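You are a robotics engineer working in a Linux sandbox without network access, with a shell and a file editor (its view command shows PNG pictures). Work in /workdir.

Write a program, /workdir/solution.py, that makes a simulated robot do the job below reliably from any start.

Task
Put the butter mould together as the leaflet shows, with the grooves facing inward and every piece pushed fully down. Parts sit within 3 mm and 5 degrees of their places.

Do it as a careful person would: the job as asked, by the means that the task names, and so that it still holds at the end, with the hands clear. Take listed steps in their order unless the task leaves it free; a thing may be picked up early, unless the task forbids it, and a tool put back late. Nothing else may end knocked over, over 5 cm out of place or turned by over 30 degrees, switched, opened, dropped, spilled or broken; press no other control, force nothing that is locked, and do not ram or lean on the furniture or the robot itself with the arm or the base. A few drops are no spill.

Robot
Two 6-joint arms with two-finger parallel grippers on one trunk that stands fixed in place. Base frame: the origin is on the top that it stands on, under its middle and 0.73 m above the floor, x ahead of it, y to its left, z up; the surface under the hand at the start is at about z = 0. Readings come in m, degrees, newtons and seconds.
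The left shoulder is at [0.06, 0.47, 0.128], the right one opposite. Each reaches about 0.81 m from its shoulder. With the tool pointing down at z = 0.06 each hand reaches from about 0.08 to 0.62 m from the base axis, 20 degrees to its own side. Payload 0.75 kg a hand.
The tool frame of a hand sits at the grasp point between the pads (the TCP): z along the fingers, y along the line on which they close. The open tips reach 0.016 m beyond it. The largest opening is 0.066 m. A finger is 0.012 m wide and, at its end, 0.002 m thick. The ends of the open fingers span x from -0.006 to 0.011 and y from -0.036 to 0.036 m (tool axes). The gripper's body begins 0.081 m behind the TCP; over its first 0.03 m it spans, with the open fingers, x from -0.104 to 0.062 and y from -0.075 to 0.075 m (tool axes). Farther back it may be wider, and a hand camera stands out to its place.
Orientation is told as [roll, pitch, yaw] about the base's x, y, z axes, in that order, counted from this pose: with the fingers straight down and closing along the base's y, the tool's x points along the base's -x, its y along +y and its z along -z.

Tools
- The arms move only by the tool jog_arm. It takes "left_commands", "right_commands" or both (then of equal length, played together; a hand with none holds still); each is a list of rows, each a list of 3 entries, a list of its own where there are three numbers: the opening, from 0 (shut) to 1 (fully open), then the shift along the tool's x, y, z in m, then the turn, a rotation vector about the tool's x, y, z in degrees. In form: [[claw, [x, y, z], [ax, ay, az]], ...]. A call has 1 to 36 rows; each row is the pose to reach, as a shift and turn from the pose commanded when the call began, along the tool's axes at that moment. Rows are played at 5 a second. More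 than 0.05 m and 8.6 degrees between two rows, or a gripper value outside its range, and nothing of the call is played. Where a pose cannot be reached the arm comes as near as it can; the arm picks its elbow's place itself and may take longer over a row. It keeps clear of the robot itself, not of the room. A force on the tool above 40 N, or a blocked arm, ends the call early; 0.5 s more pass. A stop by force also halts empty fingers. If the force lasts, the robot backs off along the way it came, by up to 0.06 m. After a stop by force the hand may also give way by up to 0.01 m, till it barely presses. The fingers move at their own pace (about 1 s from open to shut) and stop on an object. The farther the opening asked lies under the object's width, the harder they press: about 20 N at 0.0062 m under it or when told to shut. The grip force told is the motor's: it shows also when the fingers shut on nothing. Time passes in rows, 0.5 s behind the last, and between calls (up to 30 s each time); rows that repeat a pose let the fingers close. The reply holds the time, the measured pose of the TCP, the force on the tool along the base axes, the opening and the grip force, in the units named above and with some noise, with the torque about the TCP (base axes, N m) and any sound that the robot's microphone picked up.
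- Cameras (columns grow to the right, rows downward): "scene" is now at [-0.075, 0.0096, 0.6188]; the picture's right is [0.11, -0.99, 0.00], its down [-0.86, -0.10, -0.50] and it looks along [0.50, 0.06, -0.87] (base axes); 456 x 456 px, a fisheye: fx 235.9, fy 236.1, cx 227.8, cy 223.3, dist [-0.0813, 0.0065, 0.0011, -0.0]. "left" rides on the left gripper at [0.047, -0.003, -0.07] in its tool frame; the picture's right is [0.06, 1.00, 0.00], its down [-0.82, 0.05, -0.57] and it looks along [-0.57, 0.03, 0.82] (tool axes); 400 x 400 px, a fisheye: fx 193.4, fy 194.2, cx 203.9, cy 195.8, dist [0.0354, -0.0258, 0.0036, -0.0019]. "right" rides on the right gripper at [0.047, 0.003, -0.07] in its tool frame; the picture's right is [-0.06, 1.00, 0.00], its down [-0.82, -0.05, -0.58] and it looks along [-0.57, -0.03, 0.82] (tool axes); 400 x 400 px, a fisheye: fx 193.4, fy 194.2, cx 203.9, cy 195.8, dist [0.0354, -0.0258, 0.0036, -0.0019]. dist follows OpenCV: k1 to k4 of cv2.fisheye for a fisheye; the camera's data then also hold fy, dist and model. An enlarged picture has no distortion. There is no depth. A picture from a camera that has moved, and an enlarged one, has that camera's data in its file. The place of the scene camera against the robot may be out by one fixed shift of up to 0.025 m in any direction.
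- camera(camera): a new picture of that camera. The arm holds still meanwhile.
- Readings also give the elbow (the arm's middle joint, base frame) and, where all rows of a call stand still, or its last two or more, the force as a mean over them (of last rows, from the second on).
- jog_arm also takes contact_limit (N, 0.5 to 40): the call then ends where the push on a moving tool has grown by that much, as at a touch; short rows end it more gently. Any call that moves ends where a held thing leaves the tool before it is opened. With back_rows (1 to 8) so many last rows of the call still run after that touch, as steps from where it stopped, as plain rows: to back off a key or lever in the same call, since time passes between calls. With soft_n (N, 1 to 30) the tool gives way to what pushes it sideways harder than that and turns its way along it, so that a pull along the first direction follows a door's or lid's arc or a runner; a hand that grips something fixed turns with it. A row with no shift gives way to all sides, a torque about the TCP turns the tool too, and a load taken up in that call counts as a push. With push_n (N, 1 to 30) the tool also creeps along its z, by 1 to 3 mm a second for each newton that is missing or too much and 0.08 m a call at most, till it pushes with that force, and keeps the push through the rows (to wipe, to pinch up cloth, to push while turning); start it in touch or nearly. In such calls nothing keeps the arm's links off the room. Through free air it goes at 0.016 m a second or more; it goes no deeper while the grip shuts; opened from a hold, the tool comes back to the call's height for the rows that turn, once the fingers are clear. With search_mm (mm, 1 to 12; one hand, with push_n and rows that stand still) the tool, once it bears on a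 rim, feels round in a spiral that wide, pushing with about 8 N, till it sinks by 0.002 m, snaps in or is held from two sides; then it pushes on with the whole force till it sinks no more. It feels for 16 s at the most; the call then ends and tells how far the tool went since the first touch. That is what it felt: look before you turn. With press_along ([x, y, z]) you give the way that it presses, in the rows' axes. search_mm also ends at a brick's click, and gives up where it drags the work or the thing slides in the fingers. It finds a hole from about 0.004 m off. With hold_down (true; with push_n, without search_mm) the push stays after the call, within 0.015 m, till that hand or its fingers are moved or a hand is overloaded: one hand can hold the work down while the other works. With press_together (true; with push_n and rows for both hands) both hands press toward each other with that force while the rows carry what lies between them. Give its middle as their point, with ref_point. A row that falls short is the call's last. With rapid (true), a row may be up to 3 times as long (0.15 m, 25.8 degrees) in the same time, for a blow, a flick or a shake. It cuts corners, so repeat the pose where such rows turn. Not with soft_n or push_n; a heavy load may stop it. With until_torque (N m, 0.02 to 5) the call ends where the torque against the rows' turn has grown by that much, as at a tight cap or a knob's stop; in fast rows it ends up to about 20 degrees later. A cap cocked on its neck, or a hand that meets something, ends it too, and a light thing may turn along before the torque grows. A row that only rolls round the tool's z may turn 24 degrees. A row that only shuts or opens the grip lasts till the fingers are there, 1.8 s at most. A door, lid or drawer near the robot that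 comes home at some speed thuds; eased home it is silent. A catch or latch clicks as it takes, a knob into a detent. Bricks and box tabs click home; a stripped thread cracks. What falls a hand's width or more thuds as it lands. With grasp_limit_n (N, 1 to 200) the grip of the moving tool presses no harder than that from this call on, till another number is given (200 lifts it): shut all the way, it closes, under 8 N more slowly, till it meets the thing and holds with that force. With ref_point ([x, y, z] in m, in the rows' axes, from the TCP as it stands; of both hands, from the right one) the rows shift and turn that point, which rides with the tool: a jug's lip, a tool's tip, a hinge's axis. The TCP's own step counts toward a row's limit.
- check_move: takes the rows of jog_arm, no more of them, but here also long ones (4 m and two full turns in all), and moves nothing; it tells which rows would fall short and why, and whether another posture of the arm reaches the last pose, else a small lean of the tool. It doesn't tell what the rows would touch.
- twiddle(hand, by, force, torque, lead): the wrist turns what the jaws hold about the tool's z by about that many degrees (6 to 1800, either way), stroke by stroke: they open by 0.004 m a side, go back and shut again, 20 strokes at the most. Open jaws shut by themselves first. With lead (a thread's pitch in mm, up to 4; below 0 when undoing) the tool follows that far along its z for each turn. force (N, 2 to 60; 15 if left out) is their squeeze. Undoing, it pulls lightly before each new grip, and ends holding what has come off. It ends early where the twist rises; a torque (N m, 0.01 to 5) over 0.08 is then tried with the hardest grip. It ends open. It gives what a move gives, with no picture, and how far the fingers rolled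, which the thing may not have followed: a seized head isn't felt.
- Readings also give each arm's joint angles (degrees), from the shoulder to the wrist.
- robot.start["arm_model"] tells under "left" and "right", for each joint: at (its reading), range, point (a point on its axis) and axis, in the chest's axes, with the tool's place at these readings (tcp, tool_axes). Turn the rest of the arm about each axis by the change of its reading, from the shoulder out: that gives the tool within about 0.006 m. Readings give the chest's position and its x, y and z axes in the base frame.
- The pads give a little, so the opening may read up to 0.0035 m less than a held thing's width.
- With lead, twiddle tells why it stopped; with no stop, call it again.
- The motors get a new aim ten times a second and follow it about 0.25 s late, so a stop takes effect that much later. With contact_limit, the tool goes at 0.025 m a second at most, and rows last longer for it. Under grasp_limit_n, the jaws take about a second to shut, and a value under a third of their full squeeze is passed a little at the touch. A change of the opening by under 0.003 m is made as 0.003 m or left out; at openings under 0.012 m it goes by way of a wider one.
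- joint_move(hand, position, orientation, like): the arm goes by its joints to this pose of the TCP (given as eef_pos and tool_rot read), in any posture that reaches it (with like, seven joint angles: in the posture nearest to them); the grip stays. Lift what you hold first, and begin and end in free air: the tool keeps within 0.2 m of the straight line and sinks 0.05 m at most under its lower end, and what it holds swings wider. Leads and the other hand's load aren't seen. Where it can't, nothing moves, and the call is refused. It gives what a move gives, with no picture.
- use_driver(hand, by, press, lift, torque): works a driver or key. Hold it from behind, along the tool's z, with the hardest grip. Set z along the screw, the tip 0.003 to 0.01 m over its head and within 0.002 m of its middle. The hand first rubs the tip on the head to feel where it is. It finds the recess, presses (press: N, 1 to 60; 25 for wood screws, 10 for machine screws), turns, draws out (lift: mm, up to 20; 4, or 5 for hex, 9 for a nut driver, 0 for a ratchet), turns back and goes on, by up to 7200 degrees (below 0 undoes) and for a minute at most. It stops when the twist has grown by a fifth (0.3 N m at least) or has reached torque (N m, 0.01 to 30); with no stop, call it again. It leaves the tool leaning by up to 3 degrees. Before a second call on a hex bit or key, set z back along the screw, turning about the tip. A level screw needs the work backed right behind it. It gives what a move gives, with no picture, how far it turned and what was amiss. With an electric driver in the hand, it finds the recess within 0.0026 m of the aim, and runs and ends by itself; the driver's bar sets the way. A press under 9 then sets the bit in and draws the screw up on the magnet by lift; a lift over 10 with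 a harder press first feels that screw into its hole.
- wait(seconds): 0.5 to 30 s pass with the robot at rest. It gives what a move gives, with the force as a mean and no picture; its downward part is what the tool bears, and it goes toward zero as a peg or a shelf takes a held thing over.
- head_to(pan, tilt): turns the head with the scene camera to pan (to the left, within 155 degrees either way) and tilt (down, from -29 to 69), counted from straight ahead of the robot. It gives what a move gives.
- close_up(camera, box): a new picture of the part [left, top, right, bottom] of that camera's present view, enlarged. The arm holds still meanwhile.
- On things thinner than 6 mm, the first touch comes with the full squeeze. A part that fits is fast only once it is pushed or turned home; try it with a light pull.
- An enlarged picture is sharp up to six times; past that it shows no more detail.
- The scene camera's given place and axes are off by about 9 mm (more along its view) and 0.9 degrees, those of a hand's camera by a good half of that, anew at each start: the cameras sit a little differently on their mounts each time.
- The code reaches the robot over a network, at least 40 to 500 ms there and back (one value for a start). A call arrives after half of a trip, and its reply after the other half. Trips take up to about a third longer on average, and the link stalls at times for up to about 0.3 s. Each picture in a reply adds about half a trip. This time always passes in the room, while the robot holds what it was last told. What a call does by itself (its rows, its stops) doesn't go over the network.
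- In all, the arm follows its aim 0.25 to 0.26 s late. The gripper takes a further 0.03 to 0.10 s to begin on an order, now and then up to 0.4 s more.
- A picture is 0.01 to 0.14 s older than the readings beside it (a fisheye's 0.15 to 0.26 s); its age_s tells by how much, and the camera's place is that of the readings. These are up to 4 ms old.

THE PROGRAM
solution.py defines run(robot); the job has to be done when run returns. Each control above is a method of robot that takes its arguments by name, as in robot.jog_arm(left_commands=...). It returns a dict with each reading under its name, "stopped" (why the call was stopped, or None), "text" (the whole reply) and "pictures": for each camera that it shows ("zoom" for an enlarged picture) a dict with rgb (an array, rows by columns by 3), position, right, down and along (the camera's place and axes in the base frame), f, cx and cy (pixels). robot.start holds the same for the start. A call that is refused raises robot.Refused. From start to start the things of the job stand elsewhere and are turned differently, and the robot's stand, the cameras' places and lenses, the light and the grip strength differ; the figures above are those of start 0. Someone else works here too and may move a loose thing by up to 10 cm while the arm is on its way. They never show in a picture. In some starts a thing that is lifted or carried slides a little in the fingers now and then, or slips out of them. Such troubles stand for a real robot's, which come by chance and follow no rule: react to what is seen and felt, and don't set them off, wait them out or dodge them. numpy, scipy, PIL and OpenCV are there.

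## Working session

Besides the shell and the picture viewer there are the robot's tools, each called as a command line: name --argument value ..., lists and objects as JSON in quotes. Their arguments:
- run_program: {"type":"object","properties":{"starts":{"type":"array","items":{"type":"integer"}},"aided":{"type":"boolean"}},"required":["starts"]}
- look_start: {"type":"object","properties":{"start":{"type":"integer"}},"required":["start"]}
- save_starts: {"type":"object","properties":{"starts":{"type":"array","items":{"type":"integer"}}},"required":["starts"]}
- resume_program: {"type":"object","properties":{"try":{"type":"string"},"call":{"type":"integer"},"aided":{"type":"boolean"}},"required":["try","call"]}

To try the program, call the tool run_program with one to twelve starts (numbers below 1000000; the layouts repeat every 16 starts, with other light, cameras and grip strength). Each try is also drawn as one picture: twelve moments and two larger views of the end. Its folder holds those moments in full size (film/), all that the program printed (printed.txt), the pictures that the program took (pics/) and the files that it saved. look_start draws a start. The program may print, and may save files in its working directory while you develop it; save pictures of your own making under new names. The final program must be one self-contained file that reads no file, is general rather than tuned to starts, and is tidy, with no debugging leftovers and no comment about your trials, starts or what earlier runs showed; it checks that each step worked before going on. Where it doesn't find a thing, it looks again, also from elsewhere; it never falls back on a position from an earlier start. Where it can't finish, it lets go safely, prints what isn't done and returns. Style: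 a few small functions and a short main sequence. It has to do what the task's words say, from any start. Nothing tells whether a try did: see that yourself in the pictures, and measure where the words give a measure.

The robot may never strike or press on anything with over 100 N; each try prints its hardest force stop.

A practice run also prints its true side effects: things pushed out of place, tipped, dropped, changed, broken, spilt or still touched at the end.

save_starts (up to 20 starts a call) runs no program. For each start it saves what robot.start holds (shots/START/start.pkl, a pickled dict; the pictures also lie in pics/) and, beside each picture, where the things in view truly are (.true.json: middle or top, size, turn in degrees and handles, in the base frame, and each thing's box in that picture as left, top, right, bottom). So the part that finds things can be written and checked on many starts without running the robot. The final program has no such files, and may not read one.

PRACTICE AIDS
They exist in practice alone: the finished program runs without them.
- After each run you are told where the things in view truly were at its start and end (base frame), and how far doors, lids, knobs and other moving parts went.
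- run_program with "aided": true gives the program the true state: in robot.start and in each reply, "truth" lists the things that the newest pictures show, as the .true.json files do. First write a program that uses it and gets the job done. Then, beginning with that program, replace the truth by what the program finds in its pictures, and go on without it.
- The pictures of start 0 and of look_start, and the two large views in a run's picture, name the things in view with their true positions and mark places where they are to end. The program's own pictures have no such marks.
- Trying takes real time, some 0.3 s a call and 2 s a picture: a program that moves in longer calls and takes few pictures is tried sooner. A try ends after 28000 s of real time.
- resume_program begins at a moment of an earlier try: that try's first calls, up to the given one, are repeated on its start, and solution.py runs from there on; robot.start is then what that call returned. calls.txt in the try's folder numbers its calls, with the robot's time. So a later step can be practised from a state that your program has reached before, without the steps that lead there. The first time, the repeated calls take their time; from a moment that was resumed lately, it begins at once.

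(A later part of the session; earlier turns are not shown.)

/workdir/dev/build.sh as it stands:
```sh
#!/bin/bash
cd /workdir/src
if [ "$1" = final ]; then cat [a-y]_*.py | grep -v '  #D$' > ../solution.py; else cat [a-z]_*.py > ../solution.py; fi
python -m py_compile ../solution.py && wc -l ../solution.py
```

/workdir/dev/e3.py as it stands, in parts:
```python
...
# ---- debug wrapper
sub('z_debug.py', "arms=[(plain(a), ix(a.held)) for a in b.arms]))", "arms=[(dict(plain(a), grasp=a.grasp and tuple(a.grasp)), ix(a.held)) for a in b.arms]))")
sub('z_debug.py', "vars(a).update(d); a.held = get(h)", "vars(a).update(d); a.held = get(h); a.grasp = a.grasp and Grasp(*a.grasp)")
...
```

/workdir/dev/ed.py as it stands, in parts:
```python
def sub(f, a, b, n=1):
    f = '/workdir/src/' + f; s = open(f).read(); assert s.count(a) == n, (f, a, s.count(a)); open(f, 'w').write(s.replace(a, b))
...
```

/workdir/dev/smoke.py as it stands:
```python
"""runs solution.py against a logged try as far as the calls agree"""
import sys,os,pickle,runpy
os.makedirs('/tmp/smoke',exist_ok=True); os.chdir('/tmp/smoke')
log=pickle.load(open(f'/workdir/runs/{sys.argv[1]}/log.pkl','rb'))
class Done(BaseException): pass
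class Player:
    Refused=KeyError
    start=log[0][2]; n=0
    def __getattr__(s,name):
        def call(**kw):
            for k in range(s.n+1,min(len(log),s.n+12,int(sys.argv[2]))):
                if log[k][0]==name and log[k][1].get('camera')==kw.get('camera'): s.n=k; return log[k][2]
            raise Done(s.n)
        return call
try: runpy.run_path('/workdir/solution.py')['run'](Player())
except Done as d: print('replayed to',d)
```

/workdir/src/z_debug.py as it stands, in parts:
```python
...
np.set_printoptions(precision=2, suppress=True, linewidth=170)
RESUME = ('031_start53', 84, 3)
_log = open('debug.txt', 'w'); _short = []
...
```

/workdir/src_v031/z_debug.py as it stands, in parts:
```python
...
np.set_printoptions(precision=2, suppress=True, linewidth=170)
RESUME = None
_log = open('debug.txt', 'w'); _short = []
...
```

View /workdir/runs/034_start53/film.png

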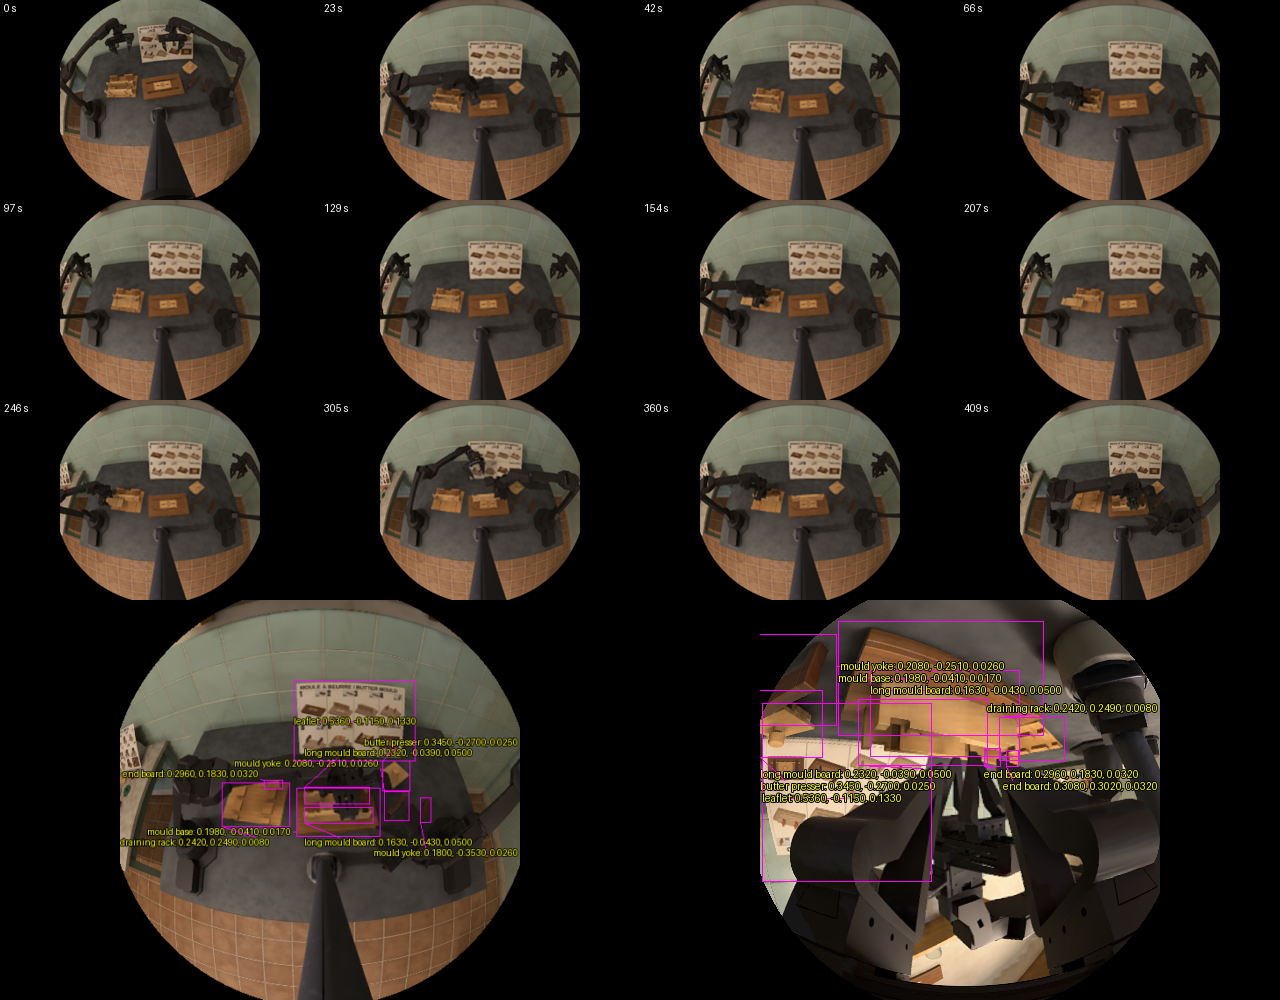

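```bash
cd /workdir/dev; python - <<'E'
from ed import *
sub('z_debug.py',"RESUME = ('031_start53', 84, 3)",'RESUME = None')
E
./build.sh; grep -n -A60 "PLAN presser" ../runs/031_start52/debug.txt | cut -c1-230 | head -70
```

```text
1779 ../solution.py
184:PLAN presser right 0.21 tilt 0 [ 0.27 -0.05  0.07]
185-    look 458: scene p 298/0.86 | right p 184/1.00  moved 
186-  pick [ -2.69  -1.35 -31.72  -0.47   0.19   0.45]
187-   arrive 0 [ 1.51  1.89  0.41  0.11 -0.09 -0.44] 1.25
188-   arrive 1 [ 0.49  0.38  0.11  0.1   0.12 -0.44] 0.31
189-    look 465: scene p 293/0.89 | right p 158/1.00  moved 
190-  pick [-0.52 -0.44  0.63 -0.17  0.32  0.44]
191-  closed 0.0286 31.0 [-1.42 -0.9  -0.22 -0.1   0.23  0.37]
192-  lifted 0.9927007299270073 [ 0.27 -0.59  0.68  0.25  1.25 -0.38]
193-    look 477: scene b 392/0.71 y 272/0.81 y 140/0.87 e 23/0.91 e 82/0.93 l 153/0.84 l 208/0.96 p 184/0.98 | right b 193/0.96 y 213/0.87 y 98/0.86 e 36/0.64 l 69/0.96 l 26/0.85 p 135/0.92 | left b 355/0.63 y 248/0.91 y 121/0.91
194-  hover [-1.52  1.91 12.71  1.86  1.69  0.41] goal [ 0.13  0.37  0.   -0.    0.    0.  ]
195-   arrive 0 [ 0.41  0.05  0.5   0.2   0.11 -0.02] 0.61
196-    look 483: scene b 382/0.78 y 249/0.84 y 110/0.85 e 111/0.99 l 114/0.92 l 201/0.81 p 178/0.93 | right b 84/0.99 y 208/0.83 y 64/0.94 e 41/0.93 l 21/0.67 l 25/0.56 p 133/0.99 | left b 330/0.68 y 246/0.91 y 163/0.66 e 13/0.69
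197-  hover [-1.72 -0.15 -0.67  0.04  0.22 -0.03] goal [-0.04  0.16  0.   -0.   -0.   -0.  ]
198-   arrive 0 [ 0.79 -0.13  1.63  0.    0.04 -0.04] 1.45
199-   arrive 1 [-0.22 -0.31 -0.64 -0.18 -0.27  0.08] 0.89
200-  down [-1.    0.41  3.69 -0.31  0.04  0.12] -0.9
201-  down [-0.04 -0.02  0.83 -0.49 -0.28  0.13] 9.4
202-    look 493: scene b 377/0.72 y 225/0.88 y 97/0.88 e 54/0.87 l 99/0.89 l 144/0.94 p 168/0.92 | right b 71/0.99 y 177/0.87 y 53/0.92 e 12/1.00 e 48/0.90 l 50/0.66 l 23/0.74 p 134/0.96 | left b 329/0.70 y 246/0.92 y 157/0.80 e 
203-  seat [-0.21  0.22  0.81 -0.38  0.04  0.23]
204-    look 500: scene b 389/0.76 p 227/0.67 y 273/0.85 y 122/0.83 e 28/0.64 e 120/0.99 l 136/0.79 l 200/0.88 | right b 126/0.98 p 222/0.68 y 225/0.84 y 115/0.78 e 16/0.81 e 51/1.00 l 53/0.96 l 38/0.87 | left b 326/0.68 p 251/0.5
205-  released [-1.39  0.1   6.28 -2.4  -0.1   0.17]
206-TROUBLE the presser did not stay down
207-stock 504
208-    survey 509: scene l 142/0.97 b 405/0.76 r 861/0.79 p 304/0.70 y 273/0.64 y 253/0.37 e 42/0.88 e 80/0.95 l 197/0.83 l 148/0.86 lost [] []
209:PLAN presser right 0.25 tilt 0 [ 0.27 -0.05  0.07]
210-    look 518: scene p 272/0.95 | right p 178/0.94  moved presser 2.4
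211-  pick [ -4.87  -4.76 -28.46  -0.77   2.98  -0.34]
212-   arrive 0 [ 1.12 -0.08  1.57  0.16 -0.14 -0.11] 0.56
213-    look 523: scene p 251/0.89 | right p 166/0.98  moved presser 3.0
214-  pick [-0.34  0.97 -8.65 -0.6  -0.13  0.1 ]
215-   arrive 0 [-0.02  0.08 -0.26 -0.   -0.   -0.08] 0.09
216-    look 528: scene p 209/0.95 | right p 161/0.96  moved 
217-  pick [ 0.02  0.17  0.78 -0.3   0.18  0.16]
218-  closed 0.0286 30.9 [-0.66  0.38 -0.81 -0.38 -0.13 -0.21]
219-  lifted 0.9545454545454546 [0.36 0.29 0.25 0.04 0.07 0.27]
220-    look 538: scene b 384/0.73 y 247/0.79 y 133/0.92 e 24/0.83 e 82/0.95 l 111/0.92 l 207/0.98 p 183/0.98 | right b 213/0.65 y 221/0.83 y 101/0.87 e 33/1.00 l 86/0.86 l 24/0.83 p 193/0.99 | left b 351/0.67 y 246/0.91 y 118/0.8
221-  hover [-0.32  0.23 13.27  0.16  0.05  0.09] goal [-0.43  0.14  0.   -0.   -0.    0.  ]
222-   arrive 0 [ 1.26  0.23 -0.62 -0.05  0.17  0.13] 2.24
223-   arrive 1 [ 0.05  0.34 -2.7   0.   -0.14  0.14] 1.1
224-  down [-0.62  0.71  4.31 -0.09  0.12  0.07] 1.5
225-  down [ 0.16  0.33  0.81 -0.09 -0.1   0.08] 9.7
226-    look 548: scene b 358/0.76 y 222/0.85 y 106/0.92 e 88/0.99 l 79/0.96 l 156/0.91 p 166/0.91 | right b 192/0.71 y 180/0.84 y 86/0.78 e 9/0.67 e 44/0.93 l 67/0.99 l 23/0.91 p 193/0.87 | left b 327/0.69 y 246/0.94 y 169/0.86 e
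227-  seat [-0.22  0.63  0.75 -0.46 -0.02  0.7 ]
228-    look 555: scene b 389/0.70 p 246/0.93 y 273/0.87 y 138/0.89 e 45/0.69 e 80/0.99 l 144/0.89 l 154/0.95 | right b 256/0.63 p 199/0.89 y 228/0.86 y 155/0.75 e 23/0.57 e 79/0.95 l 158/0.89 l 39/0.85 | left b 327/0.74 p 241/0.9
229-  released [ 0.02  0.45  0.75 -0.55 -0.05  0.54]
230-stock 559
231-    survey 564: scene l 142/0.97 b 404/0.71 r 861/0.79 p 302/0.86 y 273/0.59 y 253/0.44 e 76/0.67 e 80/0.91 l 197/0.76 l 171/0.85 lost [] []
232-UNDONE The mould is put together.
233-real 680 s, cpu 110 s, calls 571
```

```bash
cd /workdir/dev; OMP_NUM_THREADS=1 timeout 500 python smoke.py 027_start26 60 2>&1 | tail -5 | cut -c1-200; grep -n "^DROP\|^MOVE\|^SHOVE\|^RESUME" ../solution.py
```

```text
real 10 s, cpu 10 s, calls 60
replayed to 59
1637:RESUME = None
1727:DROP = 0
1759:SHOVE = False
1766:MOVE = 0
```

run_program --starts '[58,59,60,61,62,63,64,65,66,67,68,69]'

```text
start 58: the program ran to its end; ended at 722 s after 534 calls; force stops 0; side effects: none; picture: runs/035_start58/film.png
truly, at the start (base frame, m): mould base middle [0.236, 0.034, 0.017], turned 37.0 degrees; long mould board middle [0.406, 0.369, 0.036], turned -88.0 degrees; end board middle [0.469, 0.311, 0.032], turned -88.0 degrees; mould yoke middle [0.246, -0.196, 0.026], turned -83.0 degrees; long mould board middle [0.346, 0.366, 0.036], turned -88.0 degrees; end board middle [0.464, 0.431, 0.032], turned -88.0 degrees; mould yoke middle [0.444, 0.035, 0.026], turned 155.0 degrees; butter presser middle [0.535, -0.281, 0.025], turned -92.0 degrees; draining rack middle [0.406, 0.369, 0.008], turned -88.0 degrees; leaflet middle [0.625, 0.042, 0.133], turned -91.0 degrees
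truly, at the end (base frame, m): mould base middle [0.236, 0.034, 0.017], turned 37.0 degrees; long mould board middle [0.258, 0.007, 0.05], turned -143.0 degrees; end board middle [0.189, -0.002, 0.054], turned -52.0 degrees; mould yoke middle [0.172, -0.015, 0.071], turned 38.0 degrees; long mould board middle [0.215, 0.062, 0.05], turned 37.0 degrees; end board middle [0.284, 0.071, 0.054], turned 128.0 degrees; mould yoke middle [0.301, 0.084, 0.071], turned -142.0 degrees; butter presser middle [0.237, 0.034, 0.093], turned 38.0 degrees; draining rack middle [0.405, 0.369, 0.008], turned -88.0 degrees
TROUBLE the presser is not where it was expected
UNDONE The mould is put together.
real 975 s, cpu 128 s, calls 535

start 59: the program ran to its end; ended at 581 s after 468 calls; force stops 0; side effects: none; picture: runs/035_start59/film.png
truly, at the start (base frame, m): mould base middle [0.253, 0.053, 0.017], turned -16.0 degrees; long mould board middle [0.318, 0.38, 0.036], turned -60.0 degrees; end board middle [0.4, 0.358, 0.032], turned -60.0 degrees; mould yoke middle [0.13, -0.118, 0.026], turned -48.0 degrees; long mould board middle [0.266, 0.35, 0.036], turned -60.0 degrees; end board middle [0.34, 0.462, 0.032], turned -60.0 degrees; mould yoke middle [0.369, -0.144, 0.026], turned -153.0 degrees; butter presser middle [0.351, -0.281, 0.025], turned -11.0 degrees; draining rack middle [0.318, 0.38, 0.008], turned -60.0 degrees; leaflet middle [0.618, 0.142, 0.133], turned -97.0 degrees
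truly, at the end (base frame, m): mould base middle [0.253, 0.052, 0.017], turned -16.0 degrees; long mould board middle [0.243, 0.019, 0.05], turned 165.0 degrees; end board middle [0.311, 0.037, 0.054], turned -106.0 degrees; mould yoke middle [0.174, 0.075, 0.071], turned -16.0 degrees; long mould board middle [0.262, 0.086, 0.05], turned -16.0 degrees; end board middle [0.194, 0.069, 0.054], turned -106.0 degrees; mould yoke middle [0.331, 0.031, 0.071], turned 165.0 degrees; butter presser middle [0.254, 0.053, 0.093], turned 164.0 degrees; draining rack middle [0.318, 0.38, 0.008], turned -60.0 degrees
UNDONE The mould is put together.
real 838 s, cpu 103 s, calls 469

start 60: the program ran to its end; ended at 649 s after 532 calls; force stops 0; side effects: none; picture: runs/035_start60/film.png
truly, at the start (base frame, m): mould base middle [0.216, 0.031, 0.017], turned -14.0 degrees; long mould board middle [0.309, 0.344, 0.036], turned -76.0 degrees; end board middle [0.381, 0.3, 0.032], turned -76.0 degrees; mould yoke middle [0.234, -0.121, 0.026], turned 88.0 degrees; long mould board middle [0.25, 0.329, 0.036], turned -76.0 degrees; end board middle [0.352, 0.416, 0.032], turned -76.0 degrees; mould yoke middle [0.194, -0.279, 0.026], turned -12.0 degrees; butter presser middle [0.516, -0.224, 0.025], turned -64.0 degrees; draining rack middle [0.309, 0.344, 0.008], turned -76.0 degrees; leaflet middle [0.552, 0.127, 0.133], turned -89.0 degrees
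truly, at the end (base frame, m): mould base middle [0.216, 0.031, 0.017], turned -14.0 degrees; long mould board middle [0.208, -0.002, 0.05], turned 166.0 degrees; end board middle [0.275, 0.018, 0.054], turned -104.0 degrees; mould yoke middle [0.138, 0.051, 0.071], turned 165.0 degrees; long mould board middle [0.225, 0.065, 0.05], turned -14.0 degrees; end board middle [0.158, 0.047, 0.054], turned -104.0 degrees; mould yoke middle [0.295, 0.011, 0.071], turned -15.0 degrees; butter presser middle [0.218, 0.032, 0.093], turned -14.0 degrees; draining rack middle [0.308, 0.344, 0.008], turned -76.0 degrees
TROUBLE left arm stopped: stopped in row 5 (left hand): the held thi
UNDONE The mould is put together.
real 949 s, cpu 124 s, calls 533

start 61: the program did not end by itself; ended at 444 s after 346 calls; force stops 0; side effects: none; picture: runs/035_start61/film.png
truly, at the start (base frame, m): mould base middle [0.3, 0.026, 0.017], turned 3.0 degrees; long mould board middle [0.255, 0.308, 0.036], turned -112.0 degrees; end board middle [0.289, 0.23, 0.032], turned -112.0 degrees; mould yoke middle [0.149, -0.174, 0.026], turned -52.0 degrees; long mould board middle [0.2, 0.331, 0.036], turned -112.0 degrees; end board middle [0.333, 0.342, 0.032], turned -112.0 degrees; mould yoke middle [0.305, -0.199, 0.026], turned -30.0 degrees; butter presser middle [0.4, -0.344, 0.025], turned 173.0 degrees; leaflet middle [0.595, 0.005, 0.133], turned -92.0 degrees; draining rack middle [0.255, 0.308, 0.008], turned -112.0 degrees
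truly, at the end (base frame, m): mould base middle [0.3, 0.026, 0.017], turned 3.0 degrees; long mould board middle [0.302, -0.008, 0.05], turned -177.0 degrees; end board middle [0.36, 0.03, 0.054], turned -87.0 degrees; mould yoke middle [0.22, 0.023, 0.071], turned 3.0 degrees; long mould board middle [0.298, 0.061, 0.05], turned 3.0 degrees; end board middle [0.24, 0.024, 0.054], turned 93.0 degrees; mould yoke middle [0.305, -0.199, 0.026], turned -30.0 degrees; butter presser middle [0.4, -0.344, 0.025], turned 173.0 degrees; draining rack middle [0.255, 0.309, 0.008], turned -112.0 degrees

start 62: the program ran to its end; ended at 705 s after 661 calls; force stops 0; side effects: none; picture: runs/035_start62/film.png
truly, at the start (base frame, m): mould base middle [0.302, -0.046, 0.017], turned -103.0 degrees; long mould board middle [0.351, 0.243, 0.036], turned -89.0 degrees; end board middle [0.413, 0.185, 0.032], turned -89.0 degrees; mould yoke middle [0.135, -0.131, 0.026], turned -134.0 degrees; long mould board middle [0.291, 0.242, 0.036], turned -89.0 degrees; end board middle [0.41, 0.305, 0.032], turned -89.0 degrees; mould yoke middle [0.174, -0.355, 0.026], turned 30.0 degrees; butter presser middle [0.488, -0.345, 0.025], turned 4.0 degrees; draining rack middle [0.351, 0.243, 0.008], turned -89.0 degrees; leaflet middle [0.606, -0.047, 0.133], turned -87.0 degrees
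truly, at the end (base frame, m): mould base middle [0.302, -0.046, 0.017], turned -103.0 degrees; long mould board middle [0.336, -0.054, 0.05], turned -103.0 degrees; end board middle [0.289, -0.105, 0.054], turned -13.0 degrees; mould yoke middle [0.284, -0.125, 0.071], turned 77.0 degrees; long mould board middle [0.269, -0.039, 0.05], turned 77.0 degrees; end board middle [0.316, 0.013, 0.054], turned -13.0 degrees; mould yoke middle [0.32, 0.034, 0.071], turned -103.0 degrees; butter presser middle [0.303, -0.046, 0.093], turned 77.0 degrees; draining rack middle [0.353, 0.244, 0.008], turned -89.0 degrees
TROUBLE right arm stopped: stopped (right hand): the held thing left
UNDONE The mould is put together.
real 1023 s, cpu 150 s, calls 662

start 63: the program ran to its end; ended at 692 s after 552 calls; force stops 0; side effects: none; picture: runs/035_start63/film.png
truly, at the start (base frame, m): mould base middle [0.339, -0.058, 0.017], turned -30.0 degrees; long mould board middle [0.24, 0.287, 0.036], turned -72.0 degrees; end board middle [0.315, 0.249, 0.032], turned -72.0 degrees; mould yoke middle [0.368, -0.305, 0.026], turned 2.0 degrees; long mould board middle [0.183, 0.268, 0.036], turned -72.0 degrees; end board middle [0.278, 0.363, 0.032], turned -72.0 degrees; mould yoke middle [0.253, -0.414, 0.026], turned -147.0 degrees; butter presser middle [0.55, -0.3, 0.025], turned -19.0 degrees; draining rack middle [0.24, 0.287, 0.008], turned -72.0 degrees; leaflet middle [0.643, 0.028, 0.133], turned -84.0 degrees
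truly, at the end (base frame, m): mould base middle [0.34, -0.058, 0.017], turned -30.0 degrees; long mould board middle [0.322, -0.088, 0.05], turned 150.0 degrees; end board middle [0.391, -0.089, 0.054], turned 60.0 degrees; mould yoke middle [0.269, -0.018, 0.071], turned 150.0 degrees; long mould board middle [0.357, -0.028, 0.05], turned -30.0 degrees; end board middle [0.287, -0.03, 0.054], turned -120.0 degrees; mould yoke middle [0.409, -0.099, 0.071], turned 150.0 degrees; butter presser middle [0.34, -0.057, 0.093], turned -30.0 degrees; draining rack middle [0.24, 0.287, 0.008], turned -72.0 degrees
UNDONE The mould is put together.
real 945 s, cpu 112 s, calls 553

start 64: the program ran to its end; ended at 647 s after 488 calls; force stops 0; side effects: none; picture: runs/035_start64/film.png
truly, at the start (base frame, m): mould base middle [0.247, 0.038, 0.017], turned -171.0 degrees; long mould board middle [0.251, 0.33, 0.036], turned -110.0 degrees; end board middle [0.286, 0.253, 0.032], turned -110.0 degrees; mould yoke middle [0.473, -0.059, 0.026], turned 139.0 degrees; long mould board middle [0.194, 0.35, 0.036], turned -110.0 degrees; end board middle [0.328, 0.365, 0.032], turned -110.0 degrees; mould yoke middle [0.118, -0.127, 0.026], turned -17.0 degrees; butter presser middle [0.396, -0.207, 0.025], turned 45.0 degrees; draining rack middle [0.251, 0.33, 0.008], turned -110.0 degrees; leaflet middle [0.649, 0.13, 0.133], turned -92.0 degrees
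truly, at the end (base frame, m): mould base middle [0.247, 0.038, 0.017], turned -171.0 degrees; long mould board middle [0.252, 0.004, 0.05], turned -172.0 degrees; end board middle [0.306, 0.047, 0.054], turned 98.0 degrees; mould yoke middle [0.168, 0.027, 0.071], turned -172.0 degrees; long mould board middle [0.242, 0.073, 0.05], turned 9.0 degrees; end board middle [0.187, 0.03, 0.054], turned 98.0 degrees; mould yoke middle [0.328, 0.051, 0.071], turned 9.0 degrees; butter presser middle [0.246, 0.039, 0.093], turned 9.0 degrees; draining rack middle [0.25, 0.33, 0.008], turned -110.0 degrees
UNDONE The mould is put together.
real 882 s, cpu 102 s, calls 489

start 65: the program ran to its end; ended at 524 s after 460 calls; force stops 0; side effects: none; picture: runs/035_start65/film.png
truly, at the start (base frame, m): mould base middle [0.264, 0.068, 0.017], turned -89.0 degrees; long mould board middle [0.334, 0.364, 0.036], turned -64.0 degrees; end board middle [0.415, 0.337, 0.032], turned -64.0 degrees; mould yoke middle [0.425, -0.076, 0.026], turned 62.0 degrees; long mould board middle [0.28, 0.338, 0.036], turned -64.0 degrees; end board middle [0.362, 0.445, 0.032], turned -64.0 degrees; mould yoke middle [0.19, -0.112, 0.026], turned -92.0 degrees; butter presser middle [0.301, -0.224, 0.025], turned 41.0 degrees; draining rack middle [0.334, 0.364, 0.008], turned -64.0 degrees
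truly, at the end (base frame, m): mould base middle [0.264, 0.068, 0.017], turned -89.0 degrees; long mould board middle [0.3, 0.069, 0.05], turned -89.0 degrees; end board middle [0.266, 0.008, 0.054], turned 2.0 degrees; mould yoke middle [0.264, 0.149, 0.071], turned 91.0 degrees; long mould board middle [0.23, 0.067, 0.05], turned 91.0 degrees; end board middle [0.263, 0.128, 0.054], turned 2.0 degrees; mould yoke middle [0.267, -0.012, 0.071], turned -88.0 degrees; butter presser middle [0.266, 0.068, 0.093], turned 91.0 degrees; draining rack middle [0.334, 0.364, 0.008], turned -64.0 degrees
UNDONE The mould is put together.
real 795 s, cpu 103 s, calls 461

start 66: the program ran to its end; ended at 523 s after 276 calls; force stops 0; side effects: none; picture: runs/035_start66/film.png
truly, at the start (base frame, m): mould base middle [0.236, -0.158, 0.017], turned -55.0 degrees; long mould board middle [0.151, 0.229, 0.036], turned -110.0 degrees; end board middle [0.187, 0.152, 0.032], turned -110.0 degrees; mould yoke middle [0.447, -0.417, 0.026], turned 71.0 degrees; long mould board middle [0.094, 0.249, 0.036], turned -110.0 degrees; end board middle [0.227, 0.265, 0.032], turned -110.0 degrees; mould yoke middle [0.01, -0.293, 0.026], turned -66.0 degrees; butter presser middle [0.227, -0.37, 0.025], turned 2.0 degrees; leaflet middle [0.507, -0.123, 0.133], turned -84.0 degrees; draining rack middle [0.151, 0.229, 0.008], turned -110.0 degrees
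truly, at the end (base frame, m): mould base middle [0.236, -0.158, 0.017], turned -55.0 degrees; long mould board middle [0.208, -0.178, 0.05], turned 125.0 degrees; end board middle [0.201, 0.157, 0.031], turned -105.0 degrees; mould yoke middle [0.447, -0.417, 0.026], turned 71.0 degrees; long mould board middle [0.264, -0.138, 0.05], turned -55.0 degrees; end board middle [0.247, 0.27, 0.031], turned -105.0 degrees; mould yoke middle [0.01, -0.293, 0.026], turned -66.0 degrees; butter presser middle [0.227, -0.37, 0.025], turned 2.0 degrees; draining rack middle [0.166, 0.229, 0.008], turned -105.0 degrees; leaflet middle [0.507, -0.123, 0.133], turned -84.0 degrees
TROUBLE no way to get hold of the end board
TROUBLE no way to get hold of the end board
TROUBLE no way to get hold of the end board
TROUBLE no way to get hold of the end board
TROUBLE no way to get hold of the end board
TROUBLE no way to get hold of the end board
TROUBLE no way to get hold of the end board
TROUBLE no way to get hold of the end board
Giving up: too many setbacks
UNDONE Not in place: end board, end board, yoke, yoke, presser.
real 1345 s, cpu 597 s, calls 277

start 67: the program ran to its end; ended at 608 s after 487 calls; force stops 0; side effects: none; picture: runs/035_start67/film.png
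truly, at the start (base frame, m): mould base middle [0.333, 0.048, 0.017], turned -115.0 degrees; long mould board middle [0.267, 0.38, 0.036], turned -91.0 degrees; end board middle [0.326, 0.319, 0.032], turned -91.0 degrees; mould yoke middle [0.109, -0.025, 0.026], turned 17.0 degrees; long mould board middle [0.207, 0.381, 0.036], turned -91.0 degrees; end board middle [0.328, 0.439, 0.032], turned -91.0 degrees; mould yoke middle [0.134, 0.108, 0.026], turned -169.0 degrees; butter presser middle [0.35, -0.269, 0.025], turned 63.0 degrees; draining rack middle [0.267, 0.38, 0.008], turned -91.0 degrees; leaflet middle [0.606, 0.101, 0.133], turned -81.0 degrees
truly, at the end (base frame, m): mould base middle [0.333, 0.048, 0.017], turned -115.0 degrees; long mould board middle [0.365, 0.033, 0.05], turned -115.0 degrees; end board middle [0.308, -0.006, 0.054], turned -25.0 degrees; mould yoke middle [0.299, -0.026, 0.071], turned -115.0 degrees; long mould board middle [0.302, 0.062, 0.05], turned 65.0 degrees; end board middle [0.359, 0.102, 0.054], turned -25.0 degrees; mould yoke middle [0.368, 0.121, 0.071], turned 65.0 degrees; butter presser middle [0.334, 0.049, 0.093], turned 65.0 degrees; draining rack middle [0.265, 0.38, 0.008], turned -91.0 degrees
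UNDONE The mould is put together.
real 892 s, cpu 108 s, calls 488

start 68: the program ran to its end; ended at 681 s after 599 calls; force stops 0; side effects: none; picture: runs/035_start68/film.png
truly, at the start (base frame, m): mould base middle [0.265, -0.05, 0.017], turned -90.0 degrees; long mould board middle [0.148, 0.239, 0.036], turned -129.0 degrees; end board middle [0.156, 0.155, 0.032], turned -129.0 degrees; mould yoke middle [0.332, -0.22, 0.026], turned -92.0 degrees; long mould board middle [0.101, 0.277, 0.036], turned -129.0 degrees; end board middle [0.232, 0.248, 0.032], turned -129.0 degrees; mould yoke middle [0.429, -0.198, 0.026], turned -178.0 degrees; butter presser middle [0.423, -0.407, 0.025], turned -116.0 degrees; draining rack middle [0.148, 0.239, 0.008], turned -129.0 degrees; leaflet middle [0.608, -0.097, 0.133], turned -92.0 degrees
truly, at the end (base frame, m): mould base middle [0.265, -0.05, 0.017], turned -90.0 degrees; long mould board middle [0.3, -0.051, 0.05], turned -90.0 degrees; end board middle [0.265, -0.111, 0.054], turned 180.0 degrees; mould yoke middle [0.265, 0.031, 0.071], turned -91.0 degrees; long mould board middle [0.23, -0.05, 0.05], turned 90.0 degrees; end board middle [0.265, 0.009, 0.054], turned -1.0 degrees; mould yoke middle [0.265, -0.131, 0.071], turned 90.0 degrees; butter presser middle [0.266, -0.051, 0.093], turned 90.0 degrees; draining rack middle [0.147, 0.24, 0.008], turned -129.0 degrees
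UNDONE The mould is put together.
real 1019 s, cpu 130 s, calls 600

start 69: the program ran to its end; ended at 777 s after 511 calls; force stops 0; side effects: none; picture: runs/035_start69/film.png
truly, at the start (base frame, m): mould base middle [0.198, -0.041, 0.017], turned 94.0 degrees; long mould board middle [0.242, 0.249, 0.036], turned -96.0 degrees; end board middle [0.295, 0.183, 0.032], turned -96.0 degrees; mould yoke middle [0.208, -0.25, 0.026], turned -135.0 degrees; long mould board middle [0.182, 0.254, 0.036], turned -96.0 degrees; end board middle [0.307, 0.302, 0.032], turned -96.0 degrees; mould yoke middle [0.18, -0.353, 0.026], turned 56.0 degrees; butter presser middle [0.346, -0.27, 0.025], turned 128.0 degrees; leaflet middle [0.536, -0.115, 0.133], turned -88.0 degrees; draining rack middle [0.242, 0.249, 0.008], turned -96.0 degrees
truly, at the end (base frame, m): mould base middle [0.198, -0.041, 0.017], turned 94.0 degrees; long mould board middle [0.232, -0.039, 0.05], turned -86.0 degrees; end board middle [0.202, -0.101, 0.054], turned -176.0 degrees; mould yoke middle [0.203, -0.122, 0.071], turned 95.0 degrees; long mould board middle [0.163, -0.044, 0.05], turned 94.0 degrees; end board middle [0.193, 0.019, 0.054], turned 4.0 degrees; mould yoke middle [0.192, 0.039, 0.071], turned 95.0 degrees; butter presser middle [0.198, -0.041, 0.093], turned 94.0 degrees; draining rack middle [0.242, 0.249, 0.008], turned -96.0 degrees
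UNDONE The mould is put together.
real 1024 s, cpu 114 s, calls 512
```

```bash
cd /workdir/runs; ls 035_start61 | grep -v "^look\|^survey" ; tail -5 035_start61/calls.txt | cut -c1-300; cat 035_start61/printed.txt | tail; tail -12 035_start61/debug.txt | cut -c1-200; ls -la --time-style=full-iso 035_start61 | sort -k6,7 | tail -8; free -m; df -h /workdir /tmp; du -sh /workdir/runs; dmesg 2>/dev/null | tail -5
```

```text
calls.txt
debug.txt
film
film.png
log.pkl
pics
printed.txt
snaps.pkl
solution.py
342 441.7 s close_up
343 442.1 s close_up
344 442.6 s close_up
345 443.0 s close_up
346 443.5 s close_up
  hover [-0.04 -0.49 -0.22 -0.2  -0.25  0.34] goal [-0.46 -0.25 -0.   -0.    0.   -0.28]
   arrive 0 [-0.01  0.16 -1.6  -0.14 -0.1   0.39] 0.82
  down [ 0.05  0.5  26.24  0.19  0.15  0.25] 0.2
  down [-0.11  0.64 14.24  0.2   0.15  0.12] 0.8
  down [0.41 0.18 2.75 0.11 0.14 0.01] 0.5
  down [ 0.42 -0.11 -0.42  0.11  0.34  0.  ] 6.0
  down [-1.43  0.25 -0.17  0.2   0.74 -0.02] 10.3
    look 324: scene b 234/0.93 e 11/0.55 l 12/0.83 l 102/0.54 y 87/0.92 | right b 130/0.84 e 34/0.94 l 116/0.88 l 14/0.57 y 170/0.85 | left b 146/0.99 e 73/0.92 e 74/0.91 l 167/0.84 l 108/0.94 y 182/0
  seat [-1.57  0.14 -0.22  1.43  0.76 -0.18]
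    look 331: scene b 241/0.97 y 101/0.95 e 14/0.71 l 29/0.90 l 124/0.97 | right b 196/0.87 y 189/0.94 e 26/1.00 e 75/0.68 l 97/0.94 l 76/0.80 | left b 178/0.88 y 220/0.94 e 71/0.99 e 75/0.95 l 166/0.
  released [-0.95 -0.31 -0.91  0.38  0.46 -0.56]
stock 335
-rw-r--r--   1 agent agent    93474 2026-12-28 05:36:30.812288652 +0000 look_324.jpg
-rw-r--r--   1 agent agent    98478 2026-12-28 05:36:47.341884483 +0000 look_331.jpg
-rw-r--r--   1 agent agent    10016 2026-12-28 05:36:47.372289351 +0000 debug.txt
-rw-r--r--   1 agent agent 73431256 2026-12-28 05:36:47.524289357 +0000 log.pkl
-rw-r--r--   1 agent agent   359453 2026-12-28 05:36:47.544289358 +0000 snaps.pkl
drwxr-xr-x   2 agent agent    12288 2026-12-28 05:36:59.133653727 +0000 pics
drwxr-xr-x   2 agent agent     4096 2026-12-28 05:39:13.548295516 +0000 film
drwxr-xr-x   4 agent agent     4096 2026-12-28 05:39:15.072295580 +0000 .
               total        used        free      shared  buff/cache   available
Mem:            3984         375        3389          13         458        3609
Swap:              0           0           0
Filesystem      Size  Used Avail Use% Mounted on
/dev/vda        252G   15G   67G  18% /
/dev/vda        252G   15G   67G  18% /
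13G	/workdir/runs
```

```bash
cd /workdir/runs; grep -v "^  *arrive\|^  down\|^    look" 035_start66/debug.txt | cut -c1-330 | head -50; ls 035_start66 | grep -v look
```

```text
stock 3
    survey 6: scene l 171/0.84 b 1019/0.82 r 684/0.77 p 312/0.89 y 301/0.78 y 300/0.91 e 171/0.89 e 170/0.94 l 420/0.92 l 389/0.95 lost [] []
stock 30
    survey 31: scene l 171/0.98 b 1019/0.82 r 684/0.80 p 312/0.91 y 301/0.76 y 300/0.91 e 171/0.95 e 170/0.95 l 420/0.93 l 389/0.93 lost [] [('leaflet', array([10.39,  1.18,  0.  , -0.  ,  0.  ,  0.01]))]
PLAN long board left 1.8 tilt 30 [ 0.26 -0.14  0.02]
  pick [ -0.31   9.48 -28.01  -0.11  -0.26  -0.08]
  pick [-0.34 -0.4   0.79  0.06 -0.14 -0.41]
  closed 0.0133 31.4 [ -7.79 -13.75  -5.24   2.77  -0.54  -4.75]
  lifted 0.9576271186440678 [ 4.16  0.86  3.35 -0.98  0.14 -0.11]
  hover [ 0.88  5.93 22.06  0.77  0.21  0.13] goal [ 0.  0.  0. -0.  0. -0.]
  hover [-1.07  0.03 -4.59  0.39  0.3   0.15] goal [ 0.  0.  0.  0. -0.  0.]
  seat [ 0.5   0.35 -0.13  0.23 -0.03  0.09]
  released [ 0.02  0.73 -0.25  0.36 -0.08  0.11]
stock 105
    survey 111: scene l 171/0.98 b 864/0.77 r 849/0.61 p 312/0.92 y 301/0.73 y 300/0.90 l 435/0.84 l 371/0.80 lost ['end board', 'end board'] [('rack', array([16.29,  0.6 , -0.  , -0.  ,  0.  ,  4.39]))]
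HUNT 117 end board
    guesses scene 72 s [230.0, -149.0, 95.0, -163.0, 20.0, -49.0] [212.0, -142.0, 56.0, -23.0, 50.0, -96.0]
IDENT 121 False [ 229. -123.   43.] [-15.  -1. 126.] bottom 41.3 scene e 190/0.69 | right e 189/0.38 merit 0.01
    guesses right 78 s [446.0, -72.0, 11.0, 20.0, 18.0, -83.0] [440.0, -85.0, 51.0, -143.0, 18.0, -83.0]
IDENT 121 False [469. -72.  12.] [ 37.  18. -85.] bottom 0.1 scene e 85/0.79 | right e 78/0.73 merit 0.34
IDENT 126 False [ 211. -141.   57.] [ 23. -50.  84.] bottom 31.8 scene e 190/0.78 | left e 184/0.36 merit 0.20
    guesses left 96 s [476.0, -326.0, 29.0, -107.0, 19.0, -30.0] [489.0, -278.0, 15.0, 71.0, 20.0, -32.0]
IDENT 126 False [ 482. -279.   16.] [ 71.  23. -25.] bottom -0.3 scene e 85/0.58 | left e 55/0.49 merit 0.05
IDENT 132 False [ 224. -122.   57.] [-18. -25. 133.] bottom 42.7 scene e 191/0.77 merit 0.42
    guesses left 7 s [198.0, 153.0, 9.0, 16.0, 1.0, -107.0] [234.0, -2.0, 47.0, -25.0, 46.0, -153.0]
IDENT 132 True [198. 153.   7.] [  20.    0. -106.] bottom 5.6 scene e 119/0.87 | left e 169/0.96 merit 0.75
HUNT 134 end board
    guesses scene 77 s [209.0, -114.0, 84.0, 139.0, 65.0, 87.0] [228.0, -180.0, 87.0, 157.0, 50.0, -96.0]
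IDENT 139 False [ 191. -112.   57.] [65. 49.  4.] bottom 30.3 scene e 186/0.59 | right e 88/0.78 merit 0.30
    guesses right 115 s [436.0, -105.0, 26.0, -84.0, 45.0, -15.0] [455.0, -46.0, 44.0, 119.0, 43.0, 31.0]
IDENT 139 True [ 462. -105.   25.] [-69.  41.  16.] bottom 0.6 scene e 77/0.78 | right e 63/0.86 merit 0.35
PLAN long board left 2.14 tilt 30 [ 0.2  -0.18  0.02]
  pick [ -0.54  -3.34 -31.83   0.13  -0.19   0.14]
  pick [ 0.48  0.25  0.72  0.06 -0.07 -0.11]
  closed 0.0133 31.3 [ 0.61 -0.68  0.34 -0.08  0.05  0.29]
  lifted 0.9903846153846154 [-2.23  0.08 -0.46 -0.21 -0.66 -0.55]
  hover [-4.93  1.11 18.12 -0.06  1.    0.53] goal [ 0.  0.  0.  0. -0. -0.]
  hover [ 0.49  1.26 -2.   -0.03 -0.1   0.1 ] goal [ 0.  0.  0. -0.  0.  0.]
  seat [-2.92  0.16  4.52  0.06  2.33 -0.38]
  hover [-1.7  -0.17  2.22 -0.28  1.97 -0.7 ] goal [ 0.5  -0.04  0.   -0.   -0.    0.  ]
  seat [-0.3   0.72  0.39  0.09 -0.01  0.03]
  released [-0.31  0.81  0.41  0.23 -0.08  0.04]
stock 214
    survey 221: scene l 171/0.98 b 625/0.87 r 919/0.73 p 312/0.91 y 301/0.75 y 300/0.92 e 119/0.87 e 71/0.79 l 272/0.86 l 371/0.82 lost [] [('leaflet', array([-4.66,  1.33,  0.  , -0.  ,  0.  , -0.17])), ('yoke', array([ 0.84, -2.38, -0.  , -0.  ,  0.  , -0.05]))]
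TROUBLE no way to get hold of the end board
stock 227
    survey 228: scene l 171/0.98 b 625/0.86 r 919/0.73 p 312/0.91 y 301/0.73 y 300/0.91 e 119/0.87 e 71/0.80 l 272/0.89 l 371/0.81 lost [] []
TROUBLE no way to get hold of the end board
stock 234
    survey 235: scene l 171/0.98 b 625/0.85 r 919/0.73 p 312/0.92 y 301/0.76 y 300/0.93 e 119/0.87 e 71/0.79 l 272/0.91 l 371/0.82 lost [] []
calls.txt
debug.txt
film
film.png
hunt_121.jpg
hunt_126.jpg
hunt_132.jpg
hunt_139.jpg
log.pkl
pics
printed.txt
snaps.pkl
solution.py
survey_006.jpg
survey_031.jpg
survey_111.jpg
survey_221.jpg
survey_228.jpg
survey_235.jpg
survey_242.jpg
survey_249.jpg
survey_256.jpg
survey_263.jpg
survey_270.jpg
```

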